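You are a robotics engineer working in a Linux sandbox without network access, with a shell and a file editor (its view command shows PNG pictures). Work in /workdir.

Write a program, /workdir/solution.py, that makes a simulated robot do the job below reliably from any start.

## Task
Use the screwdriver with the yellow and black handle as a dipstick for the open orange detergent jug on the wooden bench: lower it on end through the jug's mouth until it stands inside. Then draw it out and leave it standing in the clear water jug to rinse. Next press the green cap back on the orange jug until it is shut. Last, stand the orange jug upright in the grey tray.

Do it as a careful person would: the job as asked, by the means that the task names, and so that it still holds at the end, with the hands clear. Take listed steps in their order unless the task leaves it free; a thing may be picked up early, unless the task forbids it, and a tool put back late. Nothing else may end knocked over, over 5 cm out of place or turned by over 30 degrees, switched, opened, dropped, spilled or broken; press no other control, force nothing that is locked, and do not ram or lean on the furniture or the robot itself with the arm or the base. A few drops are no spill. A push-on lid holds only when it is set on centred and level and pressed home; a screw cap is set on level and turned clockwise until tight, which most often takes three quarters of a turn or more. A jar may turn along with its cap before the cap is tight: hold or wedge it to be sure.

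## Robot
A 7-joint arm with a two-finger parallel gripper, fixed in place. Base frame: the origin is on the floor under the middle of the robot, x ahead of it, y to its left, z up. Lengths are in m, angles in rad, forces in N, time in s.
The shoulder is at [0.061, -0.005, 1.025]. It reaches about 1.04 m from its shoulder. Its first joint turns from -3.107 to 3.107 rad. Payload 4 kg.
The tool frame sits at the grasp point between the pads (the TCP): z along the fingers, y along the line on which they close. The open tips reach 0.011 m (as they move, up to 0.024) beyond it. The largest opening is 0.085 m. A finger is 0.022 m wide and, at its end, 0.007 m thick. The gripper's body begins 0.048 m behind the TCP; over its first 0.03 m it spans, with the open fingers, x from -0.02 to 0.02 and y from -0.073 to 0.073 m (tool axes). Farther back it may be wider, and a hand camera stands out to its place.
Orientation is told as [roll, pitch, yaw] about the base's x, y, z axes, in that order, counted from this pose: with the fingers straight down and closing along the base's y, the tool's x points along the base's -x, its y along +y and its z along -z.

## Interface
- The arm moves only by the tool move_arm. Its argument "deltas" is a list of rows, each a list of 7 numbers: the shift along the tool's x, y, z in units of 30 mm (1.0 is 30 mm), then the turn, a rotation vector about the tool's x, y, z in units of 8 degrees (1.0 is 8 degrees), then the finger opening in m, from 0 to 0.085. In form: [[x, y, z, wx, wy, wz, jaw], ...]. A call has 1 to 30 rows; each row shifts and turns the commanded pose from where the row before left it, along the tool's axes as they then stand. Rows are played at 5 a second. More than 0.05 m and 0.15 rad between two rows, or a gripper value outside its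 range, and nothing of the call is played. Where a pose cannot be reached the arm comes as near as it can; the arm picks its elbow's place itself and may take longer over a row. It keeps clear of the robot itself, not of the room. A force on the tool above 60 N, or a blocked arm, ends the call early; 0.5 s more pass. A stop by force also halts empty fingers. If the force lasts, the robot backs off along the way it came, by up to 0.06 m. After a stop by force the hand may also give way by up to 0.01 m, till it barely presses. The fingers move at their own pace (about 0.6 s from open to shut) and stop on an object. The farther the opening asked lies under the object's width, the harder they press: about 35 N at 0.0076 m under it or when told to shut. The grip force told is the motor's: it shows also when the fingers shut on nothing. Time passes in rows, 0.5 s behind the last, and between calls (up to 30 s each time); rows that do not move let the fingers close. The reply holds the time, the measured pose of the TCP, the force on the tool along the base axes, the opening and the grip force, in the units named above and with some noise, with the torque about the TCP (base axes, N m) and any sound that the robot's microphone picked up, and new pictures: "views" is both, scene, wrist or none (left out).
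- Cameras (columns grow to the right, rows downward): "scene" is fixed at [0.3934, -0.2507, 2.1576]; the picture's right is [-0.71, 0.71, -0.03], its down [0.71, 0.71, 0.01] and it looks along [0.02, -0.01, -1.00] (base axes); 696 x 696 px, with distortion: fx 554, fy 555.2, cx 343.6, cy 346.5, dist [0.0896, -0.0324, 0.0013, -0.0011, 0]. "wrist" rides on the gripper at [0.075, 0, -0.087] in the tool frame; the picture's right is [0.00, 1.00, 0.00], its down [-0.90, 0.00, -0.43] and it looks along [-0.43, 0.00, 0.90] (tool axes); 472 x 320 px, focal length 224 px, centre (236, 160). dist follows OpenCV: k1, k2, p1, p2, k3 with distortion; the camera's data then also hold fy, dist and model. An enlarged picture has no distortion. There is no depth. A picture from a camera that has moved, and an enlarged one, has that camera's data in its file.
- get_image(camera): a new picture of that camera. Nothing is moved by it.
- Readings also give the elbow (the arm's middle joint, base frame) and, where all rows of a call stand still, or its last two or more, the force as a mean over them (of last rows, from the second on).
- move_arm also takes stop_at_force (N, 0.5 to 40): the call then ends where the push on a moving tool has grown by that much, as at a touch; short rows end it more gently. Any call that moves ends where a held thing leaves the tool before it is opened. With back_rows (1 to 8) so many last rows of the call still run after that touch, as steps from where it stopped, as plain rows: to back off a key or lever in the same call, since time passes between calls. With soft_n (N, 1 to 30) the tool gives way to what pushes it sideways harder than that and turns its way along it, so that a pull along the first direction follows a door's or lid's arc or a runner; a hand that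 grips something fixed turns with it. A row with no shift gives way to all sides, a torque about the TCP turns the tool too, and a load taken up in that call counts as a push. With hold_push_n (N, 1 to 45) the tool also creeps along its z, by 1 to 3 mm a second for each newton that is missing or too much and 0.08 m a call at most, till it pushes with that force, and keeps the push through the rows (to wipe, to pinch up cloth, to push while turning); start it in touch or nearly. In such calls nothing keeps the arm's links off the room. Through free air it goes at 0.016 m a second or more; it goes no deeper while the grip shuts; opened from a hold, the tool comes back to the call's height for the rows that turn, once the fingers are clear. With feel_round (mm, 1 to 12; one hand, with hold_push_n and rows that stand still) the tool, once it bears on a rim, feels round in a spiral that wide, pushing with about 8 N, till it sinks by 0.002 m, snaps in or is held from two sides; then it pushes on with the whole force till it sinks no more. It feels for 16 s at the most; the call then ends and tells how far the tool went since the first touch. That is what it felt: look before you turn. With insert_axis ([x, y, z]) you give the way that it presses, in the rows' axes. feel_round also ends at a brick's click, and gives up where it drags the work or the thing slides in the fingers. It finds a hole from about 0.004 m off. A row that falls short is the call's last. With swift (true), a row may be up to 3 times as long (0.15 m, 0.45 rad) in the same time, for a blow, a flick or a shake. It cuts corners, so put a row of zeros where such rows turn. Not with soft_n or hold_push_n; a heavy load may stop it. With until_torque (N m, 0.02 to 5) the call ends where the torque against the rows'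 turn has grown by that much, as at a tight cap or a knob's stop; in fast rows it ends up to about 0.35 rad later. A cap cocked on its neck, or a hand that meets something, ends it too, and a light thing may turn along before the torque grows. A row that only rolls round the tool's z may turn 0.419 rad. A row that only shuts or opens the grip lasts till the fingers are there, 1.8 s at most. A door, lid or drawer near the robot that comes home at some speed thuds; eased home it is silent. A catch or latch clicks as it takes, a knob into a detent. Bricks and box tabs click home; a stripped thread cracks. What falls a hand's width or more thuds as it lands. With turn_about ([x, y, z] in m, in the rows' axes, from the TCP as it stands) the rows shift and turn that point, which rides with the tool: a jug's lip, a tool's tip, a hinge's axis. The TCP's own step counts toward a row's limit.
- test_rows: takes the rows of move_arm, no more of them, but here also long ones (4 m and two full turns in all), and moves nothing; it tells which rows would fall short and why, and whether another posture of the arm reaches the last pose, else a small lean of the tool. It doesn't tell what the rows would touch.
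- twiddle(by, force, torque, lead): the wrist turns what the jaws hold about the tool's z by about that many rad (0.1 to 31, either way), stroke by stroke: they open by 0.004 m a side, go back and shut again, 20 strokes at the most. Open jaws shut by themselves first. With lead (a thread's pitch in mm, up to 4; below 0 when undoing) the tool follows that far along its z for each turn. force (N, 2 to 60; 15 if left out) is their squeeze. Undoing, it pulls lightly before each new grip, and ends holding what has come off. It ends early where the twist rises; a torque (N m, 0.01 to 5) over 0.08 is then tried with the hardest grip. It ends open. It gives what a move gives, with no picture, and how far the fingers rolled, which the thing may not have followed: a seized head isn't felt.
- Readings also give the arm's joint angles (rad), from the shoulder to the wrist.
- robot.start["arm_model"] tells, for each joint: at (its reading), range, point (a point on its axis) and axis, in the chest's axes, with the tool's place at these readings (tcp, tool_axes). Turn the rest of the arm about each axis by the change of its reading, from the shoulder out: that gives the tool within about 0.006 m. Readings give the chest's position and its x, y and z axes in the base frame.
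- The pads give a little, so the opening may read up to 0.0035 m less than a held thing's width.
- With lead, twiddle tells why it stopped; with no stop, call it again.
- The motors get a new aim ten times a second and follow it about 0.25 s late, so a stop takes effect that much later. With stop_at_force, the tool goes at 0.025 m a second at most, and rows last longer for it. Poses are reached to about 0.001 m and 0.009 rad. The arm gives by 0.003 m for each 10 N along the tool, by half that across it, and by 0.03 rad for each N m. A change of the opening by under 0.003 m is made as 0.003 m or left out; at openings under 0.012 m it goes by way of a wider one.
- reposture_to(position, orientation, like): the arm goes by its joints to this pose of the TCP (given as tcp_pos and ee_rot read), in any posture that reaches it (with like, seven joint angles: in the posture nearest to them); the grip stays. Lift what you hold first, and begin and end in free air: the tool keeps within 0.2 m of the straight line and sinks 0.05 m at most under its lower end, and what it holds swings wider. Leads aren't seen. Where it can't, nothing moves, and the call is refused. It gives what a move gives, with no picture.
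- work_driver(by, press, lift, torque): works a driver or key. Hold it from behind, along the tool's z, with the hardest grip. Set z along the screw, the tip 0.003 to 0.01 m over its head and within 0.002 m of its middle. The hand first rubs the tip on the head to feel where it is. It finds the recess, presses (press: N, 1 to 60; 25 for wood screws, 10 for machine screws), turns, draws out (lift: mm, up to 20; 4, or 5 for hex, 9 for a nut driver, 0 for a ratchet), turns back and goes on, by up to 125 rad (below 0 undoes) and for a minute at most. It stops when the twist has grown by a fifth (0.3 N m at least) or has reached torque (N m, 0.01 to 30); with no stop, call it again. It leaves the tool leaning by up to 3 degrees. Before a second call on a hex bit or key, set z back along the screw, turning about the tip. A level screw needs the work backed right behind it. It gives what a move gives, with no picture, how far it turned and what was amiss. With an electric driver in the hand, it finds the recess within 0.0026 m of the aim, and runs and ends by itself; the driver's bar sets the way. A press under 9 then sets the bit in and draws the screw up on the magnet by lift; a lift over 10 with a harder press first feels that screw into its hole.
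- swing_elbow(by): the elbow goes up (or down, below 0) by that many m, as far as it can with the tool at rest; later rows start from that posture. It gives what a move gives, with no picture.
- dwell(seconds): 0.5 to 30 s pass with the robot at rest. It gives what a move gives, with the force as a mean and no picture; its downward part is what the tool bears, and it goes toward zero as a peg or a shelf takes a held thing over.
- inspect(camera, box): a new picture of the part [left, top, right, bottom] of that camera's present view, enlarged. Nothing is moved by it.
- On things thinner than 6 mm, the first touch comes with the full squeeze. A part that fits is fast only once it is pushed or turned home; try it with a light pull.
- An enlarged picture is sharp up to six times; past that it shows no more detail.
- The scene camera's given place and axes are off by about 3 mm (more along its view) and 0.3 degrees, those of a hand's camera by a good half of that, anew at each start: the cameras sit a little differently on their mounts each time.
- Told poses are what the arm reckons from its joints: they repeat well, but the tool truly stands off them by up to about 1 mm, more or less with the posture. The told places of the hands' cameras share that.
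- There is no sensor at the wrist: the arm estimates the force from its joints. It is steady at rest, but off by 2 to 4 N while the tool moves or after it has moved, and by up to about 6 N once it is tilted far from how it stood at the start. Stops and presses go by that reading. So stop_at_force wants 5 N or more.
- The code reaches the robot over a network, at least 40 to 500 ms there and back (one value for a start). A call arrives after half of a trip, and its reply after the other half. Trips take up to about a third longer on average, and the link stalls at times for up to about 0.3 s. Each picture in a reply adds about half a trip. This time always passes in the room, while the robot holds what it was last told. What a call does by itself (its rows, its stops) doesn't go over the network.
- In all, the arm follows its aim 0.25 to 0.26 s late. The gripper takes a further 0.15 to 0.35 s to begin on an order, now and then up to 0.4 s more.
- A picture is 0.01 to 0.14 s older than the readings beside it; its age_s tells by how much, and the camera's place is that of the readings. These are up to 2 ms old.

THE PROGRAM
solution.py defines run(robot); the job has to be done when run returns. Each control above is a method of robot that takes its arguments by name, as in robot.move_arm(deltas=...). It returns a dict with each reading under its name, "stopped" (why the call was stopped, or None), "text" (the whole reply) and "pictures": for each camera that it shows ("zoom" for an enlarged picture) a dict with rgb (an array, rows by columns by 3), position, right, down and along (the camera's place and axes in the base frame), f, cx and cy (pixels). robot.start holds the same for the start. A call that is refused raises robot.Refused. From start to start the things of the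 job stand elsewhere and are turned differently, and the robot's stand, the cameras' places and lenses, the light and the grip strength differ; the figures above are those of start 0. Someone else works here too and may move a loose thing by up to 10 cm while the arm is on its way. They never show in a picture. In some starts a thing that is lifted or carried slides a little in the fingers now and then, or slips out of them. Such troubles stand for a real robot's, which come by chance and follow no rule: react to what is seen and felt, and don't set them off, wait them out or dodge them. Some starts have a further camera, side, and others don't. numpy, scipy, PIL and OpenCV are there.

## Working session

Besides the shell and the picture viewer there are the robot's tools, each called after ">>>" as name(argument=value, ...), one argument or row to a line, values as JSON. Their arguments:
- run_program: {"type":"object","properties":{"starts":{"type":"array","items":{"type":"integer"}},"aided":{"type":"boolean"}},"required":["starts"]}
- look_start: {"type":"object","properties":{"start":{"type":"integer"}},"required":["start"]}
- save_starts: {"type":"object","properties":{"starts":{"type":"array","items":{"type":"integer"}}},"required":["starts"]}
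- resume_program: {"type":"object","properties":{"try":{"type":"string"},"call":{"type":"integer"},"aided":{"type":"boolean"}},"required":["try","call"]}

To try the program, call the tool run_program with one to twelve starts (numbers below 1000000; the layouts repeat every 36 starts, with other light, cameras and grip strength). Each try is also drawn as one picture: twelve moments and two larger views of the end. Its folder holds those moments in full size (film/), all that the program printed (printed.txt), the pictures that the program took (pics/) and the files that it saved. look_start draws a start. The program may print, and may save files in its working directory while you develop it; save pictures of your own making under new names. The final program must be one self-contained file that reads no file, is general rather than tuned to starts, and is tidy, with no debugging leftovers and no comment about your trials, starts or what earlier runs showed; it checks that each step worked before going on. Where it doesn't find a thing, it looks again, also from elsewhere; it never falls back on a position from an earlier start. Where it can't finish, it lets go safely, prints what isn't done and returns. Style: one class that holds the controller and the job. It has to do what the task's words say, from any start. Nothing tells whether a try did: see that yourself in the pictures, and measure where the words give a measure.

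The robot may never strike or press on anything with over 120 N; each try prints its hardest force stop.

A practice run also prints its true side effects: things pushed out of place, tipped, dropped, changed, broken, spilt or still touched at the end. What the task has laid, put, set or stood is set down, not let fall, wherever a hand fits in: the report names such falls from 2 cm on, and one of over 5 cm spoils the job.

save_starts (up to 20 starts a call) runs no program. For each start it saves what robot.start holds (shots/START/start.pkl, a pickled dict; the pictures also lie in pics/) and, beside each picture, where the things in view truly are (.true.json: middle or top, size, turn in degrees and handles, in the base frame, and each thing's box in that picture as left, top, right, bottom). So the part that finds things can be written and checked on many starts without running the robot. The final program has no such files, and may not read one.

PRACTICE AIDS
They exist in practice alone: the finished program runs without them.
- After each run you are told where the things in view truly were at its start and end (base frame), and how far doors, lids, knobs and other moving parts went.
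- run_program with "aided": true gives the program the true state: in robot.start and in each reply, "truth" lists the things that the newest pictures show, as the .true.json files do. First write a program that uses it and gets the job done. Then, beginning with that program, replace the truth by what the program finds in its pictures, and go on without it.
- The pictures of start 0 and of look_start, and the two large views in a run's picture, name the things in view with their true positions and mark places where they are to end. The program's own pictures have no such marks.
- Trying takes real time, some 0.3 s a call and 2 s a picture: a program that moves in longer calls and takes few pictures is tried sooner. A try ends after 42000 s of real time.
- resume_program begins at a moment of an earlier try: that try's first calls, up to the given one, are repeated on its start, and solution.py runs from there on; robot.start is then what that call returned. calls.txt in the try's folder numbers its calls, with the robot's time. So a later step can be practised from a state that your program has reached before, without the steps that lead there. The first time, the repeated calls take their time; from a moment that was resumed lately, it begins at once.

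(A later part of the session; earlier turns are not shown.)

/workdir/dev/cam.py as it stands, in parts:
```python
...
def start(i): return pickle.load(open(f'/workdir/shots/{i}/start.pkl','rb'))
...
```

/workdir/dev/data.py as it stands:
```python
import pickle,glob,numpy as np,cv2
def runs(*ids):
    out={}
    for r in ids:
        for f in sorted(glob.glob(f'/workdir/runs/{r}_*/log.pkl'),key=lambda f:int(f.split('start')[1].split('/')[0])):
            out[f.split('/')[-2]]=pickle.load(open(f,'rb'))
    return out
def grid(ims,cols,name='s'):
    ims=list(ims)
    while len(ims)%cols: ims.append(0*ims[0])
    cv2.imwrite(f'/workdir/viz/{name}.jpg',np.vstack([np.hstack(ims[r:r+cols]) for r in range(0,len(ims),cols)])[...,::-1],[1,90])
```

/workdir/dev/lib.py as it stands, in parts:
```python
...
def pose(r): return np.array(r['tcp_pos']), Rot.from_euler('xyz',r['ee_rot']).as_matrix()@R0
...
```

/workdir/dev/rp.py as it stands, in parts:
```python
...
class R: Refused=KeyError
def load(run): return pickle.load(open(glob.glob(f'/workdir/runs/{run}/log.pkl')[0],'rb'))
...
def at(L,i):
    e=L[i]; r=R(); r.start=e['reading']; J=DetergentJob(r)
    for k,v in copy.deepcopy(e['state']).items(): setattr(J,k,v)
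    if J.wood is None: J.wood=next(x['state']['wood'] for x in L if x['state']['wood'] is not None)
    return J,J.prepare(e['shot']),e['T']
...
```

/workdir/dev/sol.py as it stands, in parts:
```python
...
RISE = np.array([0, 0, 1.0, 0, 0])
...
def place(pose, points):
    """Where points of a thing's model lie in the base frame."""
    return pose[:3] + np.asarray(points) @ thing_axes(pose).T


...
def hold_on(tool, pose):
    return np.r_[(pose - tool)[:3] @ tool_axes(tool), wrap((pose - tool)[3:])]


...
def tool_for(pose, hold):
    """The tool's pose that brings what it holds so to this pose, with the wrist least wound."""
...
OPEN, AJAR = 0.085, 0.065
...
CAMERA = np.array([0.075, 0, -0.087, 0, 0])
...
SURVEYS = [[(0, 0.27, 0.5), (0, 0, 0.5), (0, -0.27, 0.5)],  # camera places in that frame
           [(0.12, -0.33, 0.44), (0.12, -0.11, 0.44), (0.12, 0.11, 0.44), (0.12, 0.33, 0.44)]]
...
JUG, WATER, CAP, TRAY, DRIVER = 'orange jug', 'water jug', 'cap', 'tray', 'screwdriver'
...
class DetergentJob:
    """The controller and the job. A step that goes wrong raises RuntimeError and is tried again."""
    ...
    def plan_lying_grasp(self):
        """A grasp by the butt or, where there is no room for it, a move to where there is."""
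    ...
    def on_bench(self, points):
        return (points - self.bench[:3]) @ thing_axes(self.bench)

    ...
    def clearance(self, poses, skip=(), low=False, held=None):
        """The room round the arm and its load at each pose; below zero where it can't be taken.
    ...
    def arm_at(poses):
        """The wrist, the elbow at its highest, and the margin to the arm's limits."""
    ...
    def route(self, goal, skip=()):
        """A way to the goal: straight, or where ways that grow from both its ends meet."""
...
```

>>> run_program(
  starts=[34,36,37,38,39,40,41,42],
  aided=true,
)

```text
start 34: the program ran to its end; ended at 568 s after 262 calls; force stops 0; side effects: flat screwdriver on the floor; picture: runs/019_start34/film.png
truly, at the start (base frame, m): flat screwdriver middle [0.308, -0.377, 0.895], turned 46.0 degrees; detergent jug middle [0.441, -0.419, 0.962], turned 109.0 degrees; water jug middle [0.237, -0.622, 0.955], turned -52.0 degrees; odds and ends tray middle [0.723, -0.154, 0.895], turned 51.0 degrees; detergent jug cap middle [0.511, -0.2, 0.899], turned 135.0 degrees
truly, at the end (base frame, m): flat screwdriver middle [-0.025, -0.305, 0.015], turned 162.0 degrees; detergent jug middle [0.441, -0.419, 0.962], turned 109.0 degrees; water jug middle [0.237, -0.622, 0.955], turned -52.0 degrees; odds and ends tray middle [0.723, -0.154, 0.895], turned 51.0 degrees; wire nuts drawer middle [0.853, -0.368, 1.224], slid to 0.0 (shut 0.0, open 0.105); felt pads drawer middle [0.908, -0.312, 1.224], slid to -0.0 (shut 0.0, open 0.105); fender washer middle [0.832, -0.35, 1.07], turned -130.0 degrees; cable clips drawer middle [0.853, -0.368, 1.154], slid to -0.0 (shut 0.0, open 0.105); dowels drawer middle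 [0.908, -0.312, 1.154], slid to 0.0 (shut 0.0, open 0.105); machine bolts drawer middle [0.853, -0.368, 1.294], slid to 0.0 (shut 0.0, open 0.105); long screws drawer middle [0.908, -0.312, 1.294], slid to 0.0 (shut 0.0, open 0.105); tap seals drawer middle [0.797, -0.423, 1.224], slid to 0.0 (shut 0.0, open 0.105); cup hooks drawer middle [0.963, -0.257, 1.224], slid to 0.0 (shut 0.0, open 0.105); bumpers drawer middle [0.797, -0.423, 1.154], slid to -0.0 (shut 0.0, open 0.105); fender washers drawer middle [0.853, -0.368, 1.084], slid to 0.0 (shut 0.0, open 0.105); lock nuts drawer middle [0.908, -0.312, 1.084], slid to 0.0 (shut 0.0, open 0.105)
truly, parts that move: hex nuts drawer slides from 0 (shut) to 105 (open) mm: 0 at the start, 0 to 0 on the way, 0 at the end; tap seals drawer slides from 0 (shut) to 105 (open) mm: 0 at the start, 0 to 0 on the way, 0 at the end; machine bolts drawer slides from 0 (shut) to 105 (open) mm: 0 at the start, 0 to 0 on the way, 0 at the end; wire nuts drawer slides from 0 (shut) to 105 (open) mm: 0 at the start, 0 to 0 on the way, 0 at the end; flat washers drawer slides from 0 (shut) to 105 (open) mm: 0 at the start, 0 to 0 on the way, 0 at the end; shelf pins drawer slides from 0 (shut) to 105 (open) mm: 0 at the start, 0 to 0 on the way, 0 at the end; bumpers drawer slides from 0 (shut) to 105 (open) mm: -0 at the start, -0 to -0 on the way, -0 at the end; wall plugs drawer slides from 0 (shut) to 105 (open) mm: -0 at the start, -0 to -0 on the way, -0 at the end
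46 Trouble: the screwdriver slipped from the fingers
78 Trouble: not seen: screwdriver
115 Trouble: not seen: screwdriver
152 Trouble: not seen: screwdriver
187 Trouble: not seen: screwdriver
220 Trouble: not seen: screwdriver
255 Trouble: not seen: screwdriver
289 Trouble: not seen: screwdriver
322 Trouble: not seen: screwdriver
356 Trouble: not seen: screwdriver
390 Trouble: not seen: screwdriver
424 Trouble: not seen: screwdriver
456 Trouble: not seen: screwdriver
492 Trouble: not seen: screwdriver
527 Trouble: not seen: screwdriver
560 Trouble: not seen: screwdriver
568 Not done: standing the screwdriver in the orange jug
568 Not done: standing the screwdriver in the water jug
568 Not done: pressing the cap shut
568 Not done: standing the orange jug in the tray

start 36: the program ran to its end; ended at 337 s after 146 calls; force stops 0; side effects: none; picture: runs/019_start36/film.png
truly, at the start (base frame, m): flat screwdriver middle [0.313, -0.471, 0.895], turned 82.0 degrees; detergent jug middle [0.555, -0.378, 0.962], turned 147.0 degrees; water jug middle [0.133, -0.602, 0.955], turned -110.0 degrees; odds and ends tray middle [0.788, -0.132, 0.895], turned 145.0 degrees; detergent jug cap middle [0.573, -0.205, 0.899], turned 135.0 degrees; spacers drawer middle [0.707, -0.513, 1.084], slid to -0.0 (shut 0.0, open 0.105); large wall plug middle [0.742, -0.441, 1.074], turned -129.0 degrees
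truly, at the end (base frame, m): flat screwdriver middle [0.132, -0.602, 0.988], turned 70.0 degrees; detergent jug middle [0.783, -0.127, 0.966], turned 145.0 degrees; water jug middle [0.133, -0.602, 0.955], turned -110.0 degrees; odds and ends tray middle [0.788, -0.132, 0.895], turned 145.0 degrees
truly, parts that move: spacers drawer slides from 0 (shut) to 105 (open) mm: -0 at the start, -0 to -0 on the way, -0 at the end; sandpaper drawer slides from 0 (shut) to 320 (open) mm: 0 at the start, 0 to 0 on the way, 0 at the end; driver drawer slides from 0 (shut) to 320 (open) mm: 0 at the start, 0 to 0 on the way, 0 at the end; flat washers drawer slides from 0 (shut) to 105 (open) mm: 0 at the start, 0 to 0 on the way, 0 at the end; shelf pins drawer slides from 0 (shut) to 105 (open) mm: 0 at the start, 0 to 0 on the way, 0 at the end; hex nuts drawer slides from 0 (shut) to 105 (open) mm: 0 at the start, 0 to 0 on the way, 0 at the end; wall plugs drawer slides from 0 (shut) to 105 (open) mm: -0 at the start, -0 to -0 on the way, -0 at the end; tap seals drawer slides from 0 (shut) to 105 (open) mm: 0 at the start, 0 to 0 on the way, 0 at the end
250 Trouble: the cap and the orange jug slipped from the fingers

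start 37: the program ran to its end; ended at 293 s after 131 calls; force stops 0; side effects: none; picture: runs/019_start37/film.png
truly, at the start (base frame, m): flat screwdriver middle [0.168, -0.503, 0.895], turned -116.0 degrees; detergent jug middle [0.359, -0.505, 0.962], turned 43.0 degrees; water jug middle [0.016, -0.717, 0.955], turned 135.0 degrees; odds and ends tray middle [0.545, -0.173, 0.895], turned -91.0 degrees; detergent jug cap middle [0.392, -0.315, 0.899], turned 135.0 degrees; hose washer middle [0.563, -0.549, 1.211], turned -139.0 degrees; flat washer middle [0.615, -0.496, 1.28], turned -144.0 degrees
truly, at the end (base frame, m): flat screwdriver middle [0.02, -0.754, 0.989], turned 55.0 degrees; detergent jug middle [0.542, -0.166, 0.966], turned 91.0 degrees; water jug middle [0.016, -0.718, 0.955], turned 135.0 degrees; odds and ends tray middle [0.545, -0.173, 0.895], turned -91.0 degrees
truly, parts that move: machine bolts drawer slides from 0 (shut) to 105 (open) mm: 0 at the start, 0 to 0 on the way, 0 at the end; wire nuts drawer slides from 0 (shut) to 105 (open) mm: 0 at the start, 0 to 0 on the way, 0 at the end; long screws drawer slides from 0 (shut) to 105 (open) mm: 0 at the start, 0 to 0 on the way, 0 at the end; felt pads drawer slides from 0 (shut) to 105 (open) mm: -0 at the start, -0 to -0 on the way, -0 at the end; hex nuts drawer slides from 0 (shut) to 105 (open) mm: 0 at the start, 0 to 0 on the way, 0 at the end; wall plugs drawer slides from 0 (shut) to 105 (open) mm: -0 at the start, -0 to -0 on the way, -0 at the end; hose washers drawer slides from 0 (shut) to 105 (open) mm: 0 at the start, 0 to 0 on the way, 0 at the end; flat washers drawer slides from 0 (shut) to 105 (open) mm: 0 at the start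, 0 to 0 on the way, 0 at the end
91 Trouble: the screwdriver slipped from the fingers

start 38: the program ran to its end; ended at 260 s after 115 calls; force stops 0; side effects: none; picture: runs/019_start38/film.png
truly, at the start (base frame, m): flat screwdriver middle [0.377, -0.545, 0.895], turned -90.0 degrees; detergent jug middle [0.508, -0.344, 0.962], turned -137.0 degrees; water jug middle [0.149, -0.668, 0.955], turned -106.0 degrees; odds and ends tray middle [0.757, -0.192, 0.895], turned -82.0 degrees; detergent jug cap middle [0.564, -0.214, 0.899], turned 135.0 degrees
truly, at the end (base frame, m): flat screwdriver middle [0.146, -0.669, 0.988], turned 76.0 degrees; detergent jug middle [0.741, -0.196, 0.966], turned -119.0 degrees; water jug middle [0.149, -0.668, 0.955], turned -106.0 degrees; odds and ends tray middle [0.757, -0.192, 0.895], turned -82.0 degrees
truly, parts that move: machine bolts drawer slides from 0 (shut) to 105 (open) mm: 0 at the start, 0 to 0 on the way, 0 at the end; wire nuts drawer slides from 0 (shut) to 105 (open) mm: 0 at the start, 0 to 0 on the way, 0 at the end; wall plugs drawer slides from 0 (shut) to 105 (open) mm: -0 at the start, -0 to -0 on the way, -0 at the end; hose washers drawer slides from 0 (shut) to 105 (open) mm: 0 at the start, 0 to 0 on the way, 0 at the end; end caps drawer slides from 0 (shut) to 105 (open) mm: 0 at the start, 0 to 0 on the way, 0 at the end; brass screws drawer slides from 0 (shut) to 105 (open) mm: 0 at the start, 0 to 0 on the way, 0 at the end; sandpaper drawer slides from 0 (shut) to 320 (open) mm: 0 at the start, 0 to 0 on the way, 0 at the end; spacers drawer slides from 0 (shut) to 105 (open) mm: -0 at the start, -0 to -0 on the way, -0 at the end

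start 39: the program ran to its end; ended at 235 s after 114 calls; force stops 0; side effects: none; picture: runs/019_start39/film.png
truly, at the start (base frame, m): flat screwdriver middle [0.228, -0.478, 0.895], turned -149.0 degrees; detergent jug middle [0.37, -0.57, 0.962], turned -36.0 degrees; water jug middle [0.118, -0.706, 0.955], turned -62.0 degrees; odds and ends tray middle [0.654, -0.175, 0.895], turned 49.0 degrees
truly, at the end (base frame, m): flat screwdriver middle [0.095, -0.709, 0.989], turned 68.0 degrees; detergent jug middle [0.665, -0.177, 0.966], turned 20.0 degrees; water jug middle [0.117, -0.708, 0.955], turned -62.0 degrees; odds and ends tray middle [0.654, -0.175, 0.895], turned 49.0 degrees
truly, parts that move: machine bolts drawer slides from 0 (shut) to 105 (open) mm: 0 at the start, 0 to 0 on the way, 0 at the end; wire nuts drawer slides from 0 (shut) to 105 (open) mm: 0 at the start, 0 to 0 on the way, 0 at the end; hex nuts drawer slides from 0 (shut) to 105 (open) mm: 0 at the start, 0 to 0 on the way, 0 at the end; tap seals drawer slides from 0 (shut) to 105 (open) mm: 0 at the start, 0 to 0 on the way, 0 at the end; felt pads drawer slides from 0 (shut) to 105 (open) mm: -0 at the start, -0 to -0 on the way, -0 at the end; cable clips drawer slides from 0 (shut) to 105 (open) mm: -0 at the start, -0 to -0 on the way, -0 at the end; wall plugs drawer slides from 0 (shut) to 105 (open) mm: -0 at the start, -0 to -0 on the way, -0 at the end; hose washers drawer slides from 0 (shut) to 105 (open) mm: 0 at the start, 0 to 0 on the way, 0 at the end

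start 40: the program ran to its end; ended at 45 s after 34 calls; force stops 0; side effects: none; picture: runs/019_start40/film.png
truly, at the start (base frame, m): flat screwdriver middle [0.191, -0.573, 0.895], turned -135.0 degrees; detergent jug middle [0.299, -0.435, 0.962], turned 130.0 degrees; water jug middle [0.049, -0.758, 0.955], turned 160.0 degrees; odds and ends tray middle [0.638, -0.297, 0.895], turned 140.0 degrees; detergent jug cap middle [0.445, -0.332, 0.899], turned 135.0 degrees
truly, at the end (base frame, m): flat screwdriver middle [0.191, -0.573, 0.895], turned -135.0 degrees; detergent jug middle [0.299, -0.435, 0.962], turned 130.0 degrees; water jug middle [0.049, -0.758, 0.955], turned 160.0 degrees; odds and ends tray middle [0.638, -0.297, 0.895], turned 140.0 degrees; detergent jug cap middle [0.445, -0.332, 0.899], turned 135.0 degrees
2 Trouble: no clear way for the arm
5 Trouble: no clear way for the arm
7 Trouble: no clear way for the arm
10 Trouble: no clear way for the arm
13 Trouble: no clear way for the arm
16 Trouble: no clear way for the arm
18 Trouble: no clear way for the arm
21 Trouble: no clear way for the arm
23 Trouble: no clear way for the arm
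26 Trouble: no clear way for the arm
29 Trouble: no clear way for the arm
31 Trouble: no clear way for the arm
34 Trouble: no clear way for the arm
37 Trouble: no clear way for the arm
39 Trouble: no clear way for the arm
42 Trouble: no clear way for the arm
45 Not done: standing the screwdriver in the orange jug
45 Not done: standing the screwdriver in the water jug
45 Not done: pressing the cap shut
45 Not done: standing the orange jug in the tray

start 41: the program ran to its end; ended at 319 s after 153 calls; force stops 0; side effects: none; picture: runs/019_start41/film.png
truly, at the start (base frame, m): flat screwdriver middle [0.267, -0.567, 0.895], turned -135.0 degrees; detergent jug middle [0.424, -0.443, 0.962], turned -55.0 degrees; water jug middle [0.136, -0.726, 0.955], turned -32.0 degrees; odds and ends tray middle [0.774, -0.158, 0.895], turned -32.0 degrees; detergent jug cap middle [0.522, -0.327, 0.899], turned 135.0 degrees
truly, at the end (base frame, m): flat screwdriver middle [0.106, -0.735, 0.988], turned 63.0 degrees; detergent jug middle [0.77, -0.171, 0.966], turned -65.0 degrees; water jug middle [0.136, -0.727, 0.955], turned -33.0 degrees; odds and ends tray middle [0.774, -0.158, 0.895], turned -32.0 degrees
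truly, parts that move: sandpaper drawer slides from 0 (shut) to 320 (open) mm: 0 at the start, 0 to 0 on the way, 0 at the end; end caps drawer slides from 0 (shut) to 105 (open) mm: 0 at the start, 0 to 0 on the way, 0 at the end; brass screws drawer slides from 0 (shut) to 105 (open) mm: 0 at the start, 0 to 0 on the way, 0 at the end; driver drawer slides from 0 (shut) to 320 (open) mm: 0 at the start, 0 to 0 on the way, 0 at the end; hose washers drawer slides from 0 (shut) to 105 (open) mm: 0 at the start, 0 to 0 on the way, 0 at the end; eye screws drawer slides from 0 (shut) to 105 (open) mm: 0 at the start, 0 to 0 on the way, 0 at the end; spacers drawer slides from 0 (shut) to 105 (open) mm: -0 at the start, -0 to -0 on the way, -0 at the end; wall plugs drawer slides from 0 (shut) to 105 (open) mm: -0 at the start, -0 to -0 on the way, -0 at the end
244 Trouble: the cap and the orange jug slipped from the fingers

start 42: the program ran to its end; ended at 275 s after 124 calls; force stops 0; side effects: none; picture: runs/019_start42/film.png
truly, at the start (base frame, m): flat screwdriver middle [0.279, -0.563, 0.895], turned 141.0 degrees; detergent jug middle [0.362, -0.414, 0.962], turned 39.0 degrees; water jug middle [0.157, -0.684, 0.955], turned 21.0 degrees; odds and ends tray middle [0.627, -0.279, 0.895], turned -3.0 degrees
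truly, at the end (base frame, m): flat screwdriver middle [0.127, -0.712, 0.989], turned 69.0 degrees; detergent jug middle [0.631, -0.265, 0.966], turned 33.0 degrees; water jug middle [0.157, -0.684, 0.955], turned 21.0 degrees; odds and ends tray middle [0.627, -0.279, 0.895], turned -4.0 degrees
truly, parts that move: sandpaper drawer slides from 0 (shut) to 320 (open) mm: 0 at the start, 0 to 0 on the way, 0 at the end; end caps drawer slides from 0 (shut) to 105 (open) mm: 0 at the start, 0 to 0 on the way, 0 at the end; spacers drawer slides from 0 (shut) to 105 (open) mm: -0 at the start, -0 to -0 on the way, -0 at the end; driver drawer slides from 0 (shut) to 320 (open) mm: 0 at the start, 0 to 0 on the way, 0 at the end; large plugs drawer slides from 0 (shut) to 105 (open) mm: 0 at the start, 0 to 0 on the way, 0 at the end; fender washers drawer slides from 0 (shut) to 105 (open) mm: 0 at the start, 0 to 0 on the way, 0 at the end; lock nuts drawer slides from 0 (shut) to 105 (open) mm: 0 at the start, 0 to 0 on the way, 0 at the end; wall plugs drawer slides from 0 (shut) to 105 (open) mm: -0 at the start, -0 to -0 on the way, -0 at the end
```

```bash
cd /workdir; python dev/sum.py 019 | cut -c1-420; sed -n '14,30p' runs/019_start34/log.txt | cut -c1-220; head -8 runs/019_start40/log.txt | cut -c1-200; for r in 36 37 41; do grep -B3 "left the tool" runs/019_start$r/log.txt | cut -c1-170; done
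```

```text
019_start34 grip 39.9 | 45 STOP stopped in row 7: the held thing left the tool; the commanded pose is now the measured one | 46 thud, thud@grip | 46 T: the screwdriver slipped from the fingers | 60 P7 NOT screwdriver | 78 P11 NOT screwdriver | 78 T: not seen: screwdriver | 97 P14 NOT screwdriver | 115 P18 NOT screwdriver | 115 T: not seen: screwdriver | 135 P21 NOT screwdriver | 152 P25 NOT screwdriver | 152 T: not s
019_start36 grip 42.7 | reloc | below 0.90 | below 0.97 | 160 P15 NOT water jug | capz 12 | 222 snap@press_cap F19.8 | 248 STOP stopped in row 7: the held thing left the tool; the commanded pose is now the measured one | 250 T: the cap and the orange jug slipped from the fingers | 271 P29 MOVED orange jug [  2 -11 -40] | 271 P29 NOT water jug | 271 P29 MOVED cap [  5 -10 -38] | 336 P36 err orange jug [12  0 -3] | 336
019_start37 grip 38.5 | below 0.82 | 89 STOP stopped in row 6: the held thing left the tool; the commanded pose is now the measured one | 91 T: the screwdriver slipped from the fingers | 108 P12 MOVED screwdriver [-12   6 -46] | 140 P15 err water jug [-10 -13   0] | below 0.60 | 152 P17 err water jug [ -4 -10   0] | below 0.74 | capz 12 | 236 snap@press_cap F18.0
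019_start38 grip 44.0 | below 0.85 | below 0.89 | 139 P13 NOT water jug | capz 12 | 202 snap@press_cap F21.2 | 260 P28 NOT water jug
019_start39 grip 34.2 | below 0.74 | below 0.92 | capz 12 | 178 snap@press_cap F20.4
019_start40 2 T: no clear way for the arm | 5 T: no clear way for the arm | 7 T: no clear way for the arm | 10 T: no clear way for the arm | 13 T: no clear way for the arm | 16 T: no clear way for the arm | 18 T: no clear way for the arm | 21 T: no clear way for the arm | 23 T: no clear way for the arm | 26 T: no clear way for the arm | 29 T: no clear way for the arm | 31 T: no clear way for the arm | 34 T: no clear 
019_start41 grip 23.7 | reloc | below 0.94 | below 0.86 | 159 P15 NOT water jug | capz 12 | 215 snap@press_cap F25.5 | 242 STOP stopped in row 6: the held thing left the tool; the commanded pose is now the measured one | 244 T: the cap and the orange jug slipped from the fingers | 259 P29 MOVED orange jug [-21 -25 -40] | 259 P29 MOVED cap [-18 -18 -43] | 319 P36 err orange jug [10  4 -3]
019_start42 grip 25.2 | reloc | below 0.94 | below 0.89 | capz 11 | 221 snap@press_cap F19.6
18   loc screwdriver True [ 0.233 -0.454  0.895  3.942  0.   ] moved None err [-2 -2  0] 0
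25  mv dip/stand_driver_in/take_driver/pick_up/look_down_at/travel [ 0.29  -0.354  1.045 -0.994  0.45 ] 1 err [-1  1  0] [0.1, 1.5, 1.3] 0.085 
25 PIC 3 dip/stand_driver_in/take_driver/pick_up/look_down_at
25   loc screwdriver True [ 0.231 -0.453  0.895  3.931  0.   ] moved [-2  1  0] err [-4 -1  0] 0
27  grip 0.065 0.0651 0.1
33  mv dip/stand_driver_in/take_driver/pick_up/approach/travel [ 0.262 -0.421  0.966  0.789  0.   ] 1 err [0 0 0] [-0.1, 0.2, 0.1] 0.0651 
36 PIC 4 dip/stand_driver_in/take_driver/pick_up/approach
36   loc screwdriver True [ 0.235 -0.453  0.895  3.949  0.   ] moved [ 4 -1  0] err [-1 -2  0] 1
40  mv dip/stand_driver_in/take_driver/pick_up/lower [ 0.266 -0.422  0.906  0.789  0.   ] 1 err [1 0 1] [-2.0, 0.6, 0.3] 0.0651 
41  grip 0 0.0335 39.9
42  mv dip/stand_driver_in/take_driver/pick_up [ 0.266 -0.422  0.947  0.789  0.   ] 1 err [0 0 0] [0.1, -1.3, -1.9] 0.0335 
45 STOP stopped in row 7: the held thing left the tool; the commanded pose is now the measured one
46 HEARD ['heard: thud, thud'] dip/stand_driver_in/take_driver/pick_up/travel/check_grip/release/grip
46  grip 0.085 0.085 0.0
46 TROUBLE Trouble: the screwdriver slipped from the fingers
46 CLEAR ['standing the screwdriver in the orange jug', 'standing the screwdriver in the water jug', 'pressing the cap shut', 'standing the orange jug in the tray']
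48  mv get_clear [ 0.265 -0.422  1.098  0.789  0.004] 1 err [0 0 1] [-0.6, -0.4, -0.8] 0.085 
0 CLEAR ['standing the screwdriver in the orange jug', 'standing the screwdriver in the water jug', 'pressing the cap shut', 'standing the orange jug in the tray']
1  mv get_clear [ 0.34  -0.161  1.267 -3.142  0.   ] 1 err [0 0 0] [0.0, 0.0, 0.1] 0.0851 
2  grip 0.085 0.0851 0.1
2 TROUBLE Trouble: no clear way for the arm
2 CLEAR ['standing the screwdriver in the orange jug', 'standing the screwdriver in the water jug', 'pressing the cap shut', 'standing the orange jug in the tray']
4  mv get_clear [ 0.34  -0.161  1.267 -3.142  0.   ] 1 err [0 0 0] [0.0, -0.1, 0.0] 0.0851 
5  grip 0.085 0.0851 0.1
5 TROUBLE Trouble: no clear way for the arm
240   loc cap True [ 0.576 -0.391  1.033  0.     0.   ] moved [0 1 0] err [1 0 2] -117
244  mv stow_jug/lower [ 0.576 -0.391  1.056 -0.651  0.6  ] 1 err [0 0 0] [-0.4, 2.1, -4.5] 0.0848 
246  grip 0 0.072 42.4
248 STOP stopped in row 7: the held thing left the tool; the commanded pose is now the measured one
83  mv rinse/stand_driver_in/take_driver/draw_driver_from/lower [ 0.344 -0.525  1.075 -0.549  0.972] 1 err [ 0  0 -1] [-1.2, 1.3, 0.8] 0.0651 
85  grip 0 0.0324 38.8
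87  mv rinse/stand_driver_in/take_driver/draw_driver_from/lower [ 0.333 -0.518  1.096 -0.549  1.124] 1 err [ 0  0 -1] [-0.4, 0.3, -2.6] 0.0324 
89 STOP stopped in row 6: the held thing left the tool; the commanded pose is now the measured one
237  mv stow_jug/lower [ 0.411 -0.429  1.056 -0.887  0.45 ] 1 err [-1  0  0] [-0.7, 1.6, 2.5] 0.0852 
238  grip 0 0.0724 24.1
240  mv stow_jug [ 0.411 -0.429  1.096 -0.887  0.45 ] 1 err [0 0 0] [-1.7, 1.9, -2.4] 0.0724 
242 STOP stopped in row 6: the held thing left the tool; the commanded pose is now the measured one
```

>>> save_starts(
  starts=[40],
)

```text
shots/40: start.pkl, pics/000_scene.true.json, pics/000_wrist.true.json
```

```bash
cd /workdir/dev; cat > d34.py <<'E'
from rp import *
L=load('019_start34'); J,v,T=at(L,3)
J.things[DRIVER]=L[4]['state']['things'][DRIVER]
J.reading=dict(J.reading,grip_width=AJAR)
a,g,goal=J.plan_lying_grasp(); print(g,goal,J.on_bench(g[:3]),J.on_bench(goal[:3]))
J.pose=g+.04*RISE; J.held={DRIVER:hold_on(g,J.things[DRIVER])}; J.level=True; J.reading['grip_width']=.033
for p in J.route(goal+.04*RISE): print(J.on_bench(p[:3]),p[3:])
E
timeout 100 python d34.py; cat > d40.py <<'E'
from rp import *
import cam
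r=R(); r.start=cam.start(40); print({k:r.start[k] for k in ('tcp_pos','joint angles','elbow','chest position')})
J=DetergentJob(r); print(J.pose,J.clearance(J.pose[None]),J.arm_at(J.pose[None]))
g=tool_for(np.r_[place(J.bench,SURVEYS[0])[0],J.bench[3],.52],CAMERA); print(g,J.clearance(g[None]))
P=np.linspace(J.pose,g,20); print(J.clearance(P),J.arm_at(P)[2])
E
timeout 100 python d40.py; sed -n 1,8p ../runs/019_start34/calls.txt
```

```text
[ 0.262 -0.421  0.906  0.789  0.   ] [ 0.299 -0.455  0.906 -0.692  0.   ] [ 0.033 -0.16   0.026] [ 0.083 -0.157  0.026]
[ 0.033 -0.16   0.227] [0.789 0.   ]
[ 0.083 -0.157  0.227] [-0.692  0.   ]
[ 0.083 -0.157  0.067] [-0.692  0.   ]
{'tcp_pos': [0.3398, -0.1613, 1.2672], 'joint angles': [-0.117, 0.087, 0.485, 1.056, -0.044, 2.009, -2.56], 'elbow': [0.0979, -0.011, 1.444], 'chest position': [0.0, 0.0, 1.0248]}
[ 0.34  -0.161  1.267 -3.142 -0.   ] [-0.055] (array([[ 0.34 , -0.161,  1.577]]), array([[ 0.093, -0.019,  1.444]]), array([-0.005]))
[ 0.495 -0.114  1.267 -0.785  0.52 ] [0.13]
[-0.055 -0.061 -0.065 -0.07  -0.073 -0.075 -0.075 -0.075 -0.072 -0.068 -0.062 -0.055  0.034  0.044  0.056  0.069  0.083  0.098  0.114  0.13 ] [-0.005 -0.011 -0.015 -0.02  -0.023 -0.025 -0.025 -0.025 -0.022 -0.018 -0.012 -0.005  0.004  0.014  0.026  0.039  0.053  0.068  0.084  0.1  ]
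1 1.3 s move_arm
2 2.1 s move_arm
3 8.7 s move_arm
4 10.5 s move_arm
5 11.2 s move_arm
6 13.7 s move_arm
7 14.4 s move_arm
8 17.1 s move_arm
```

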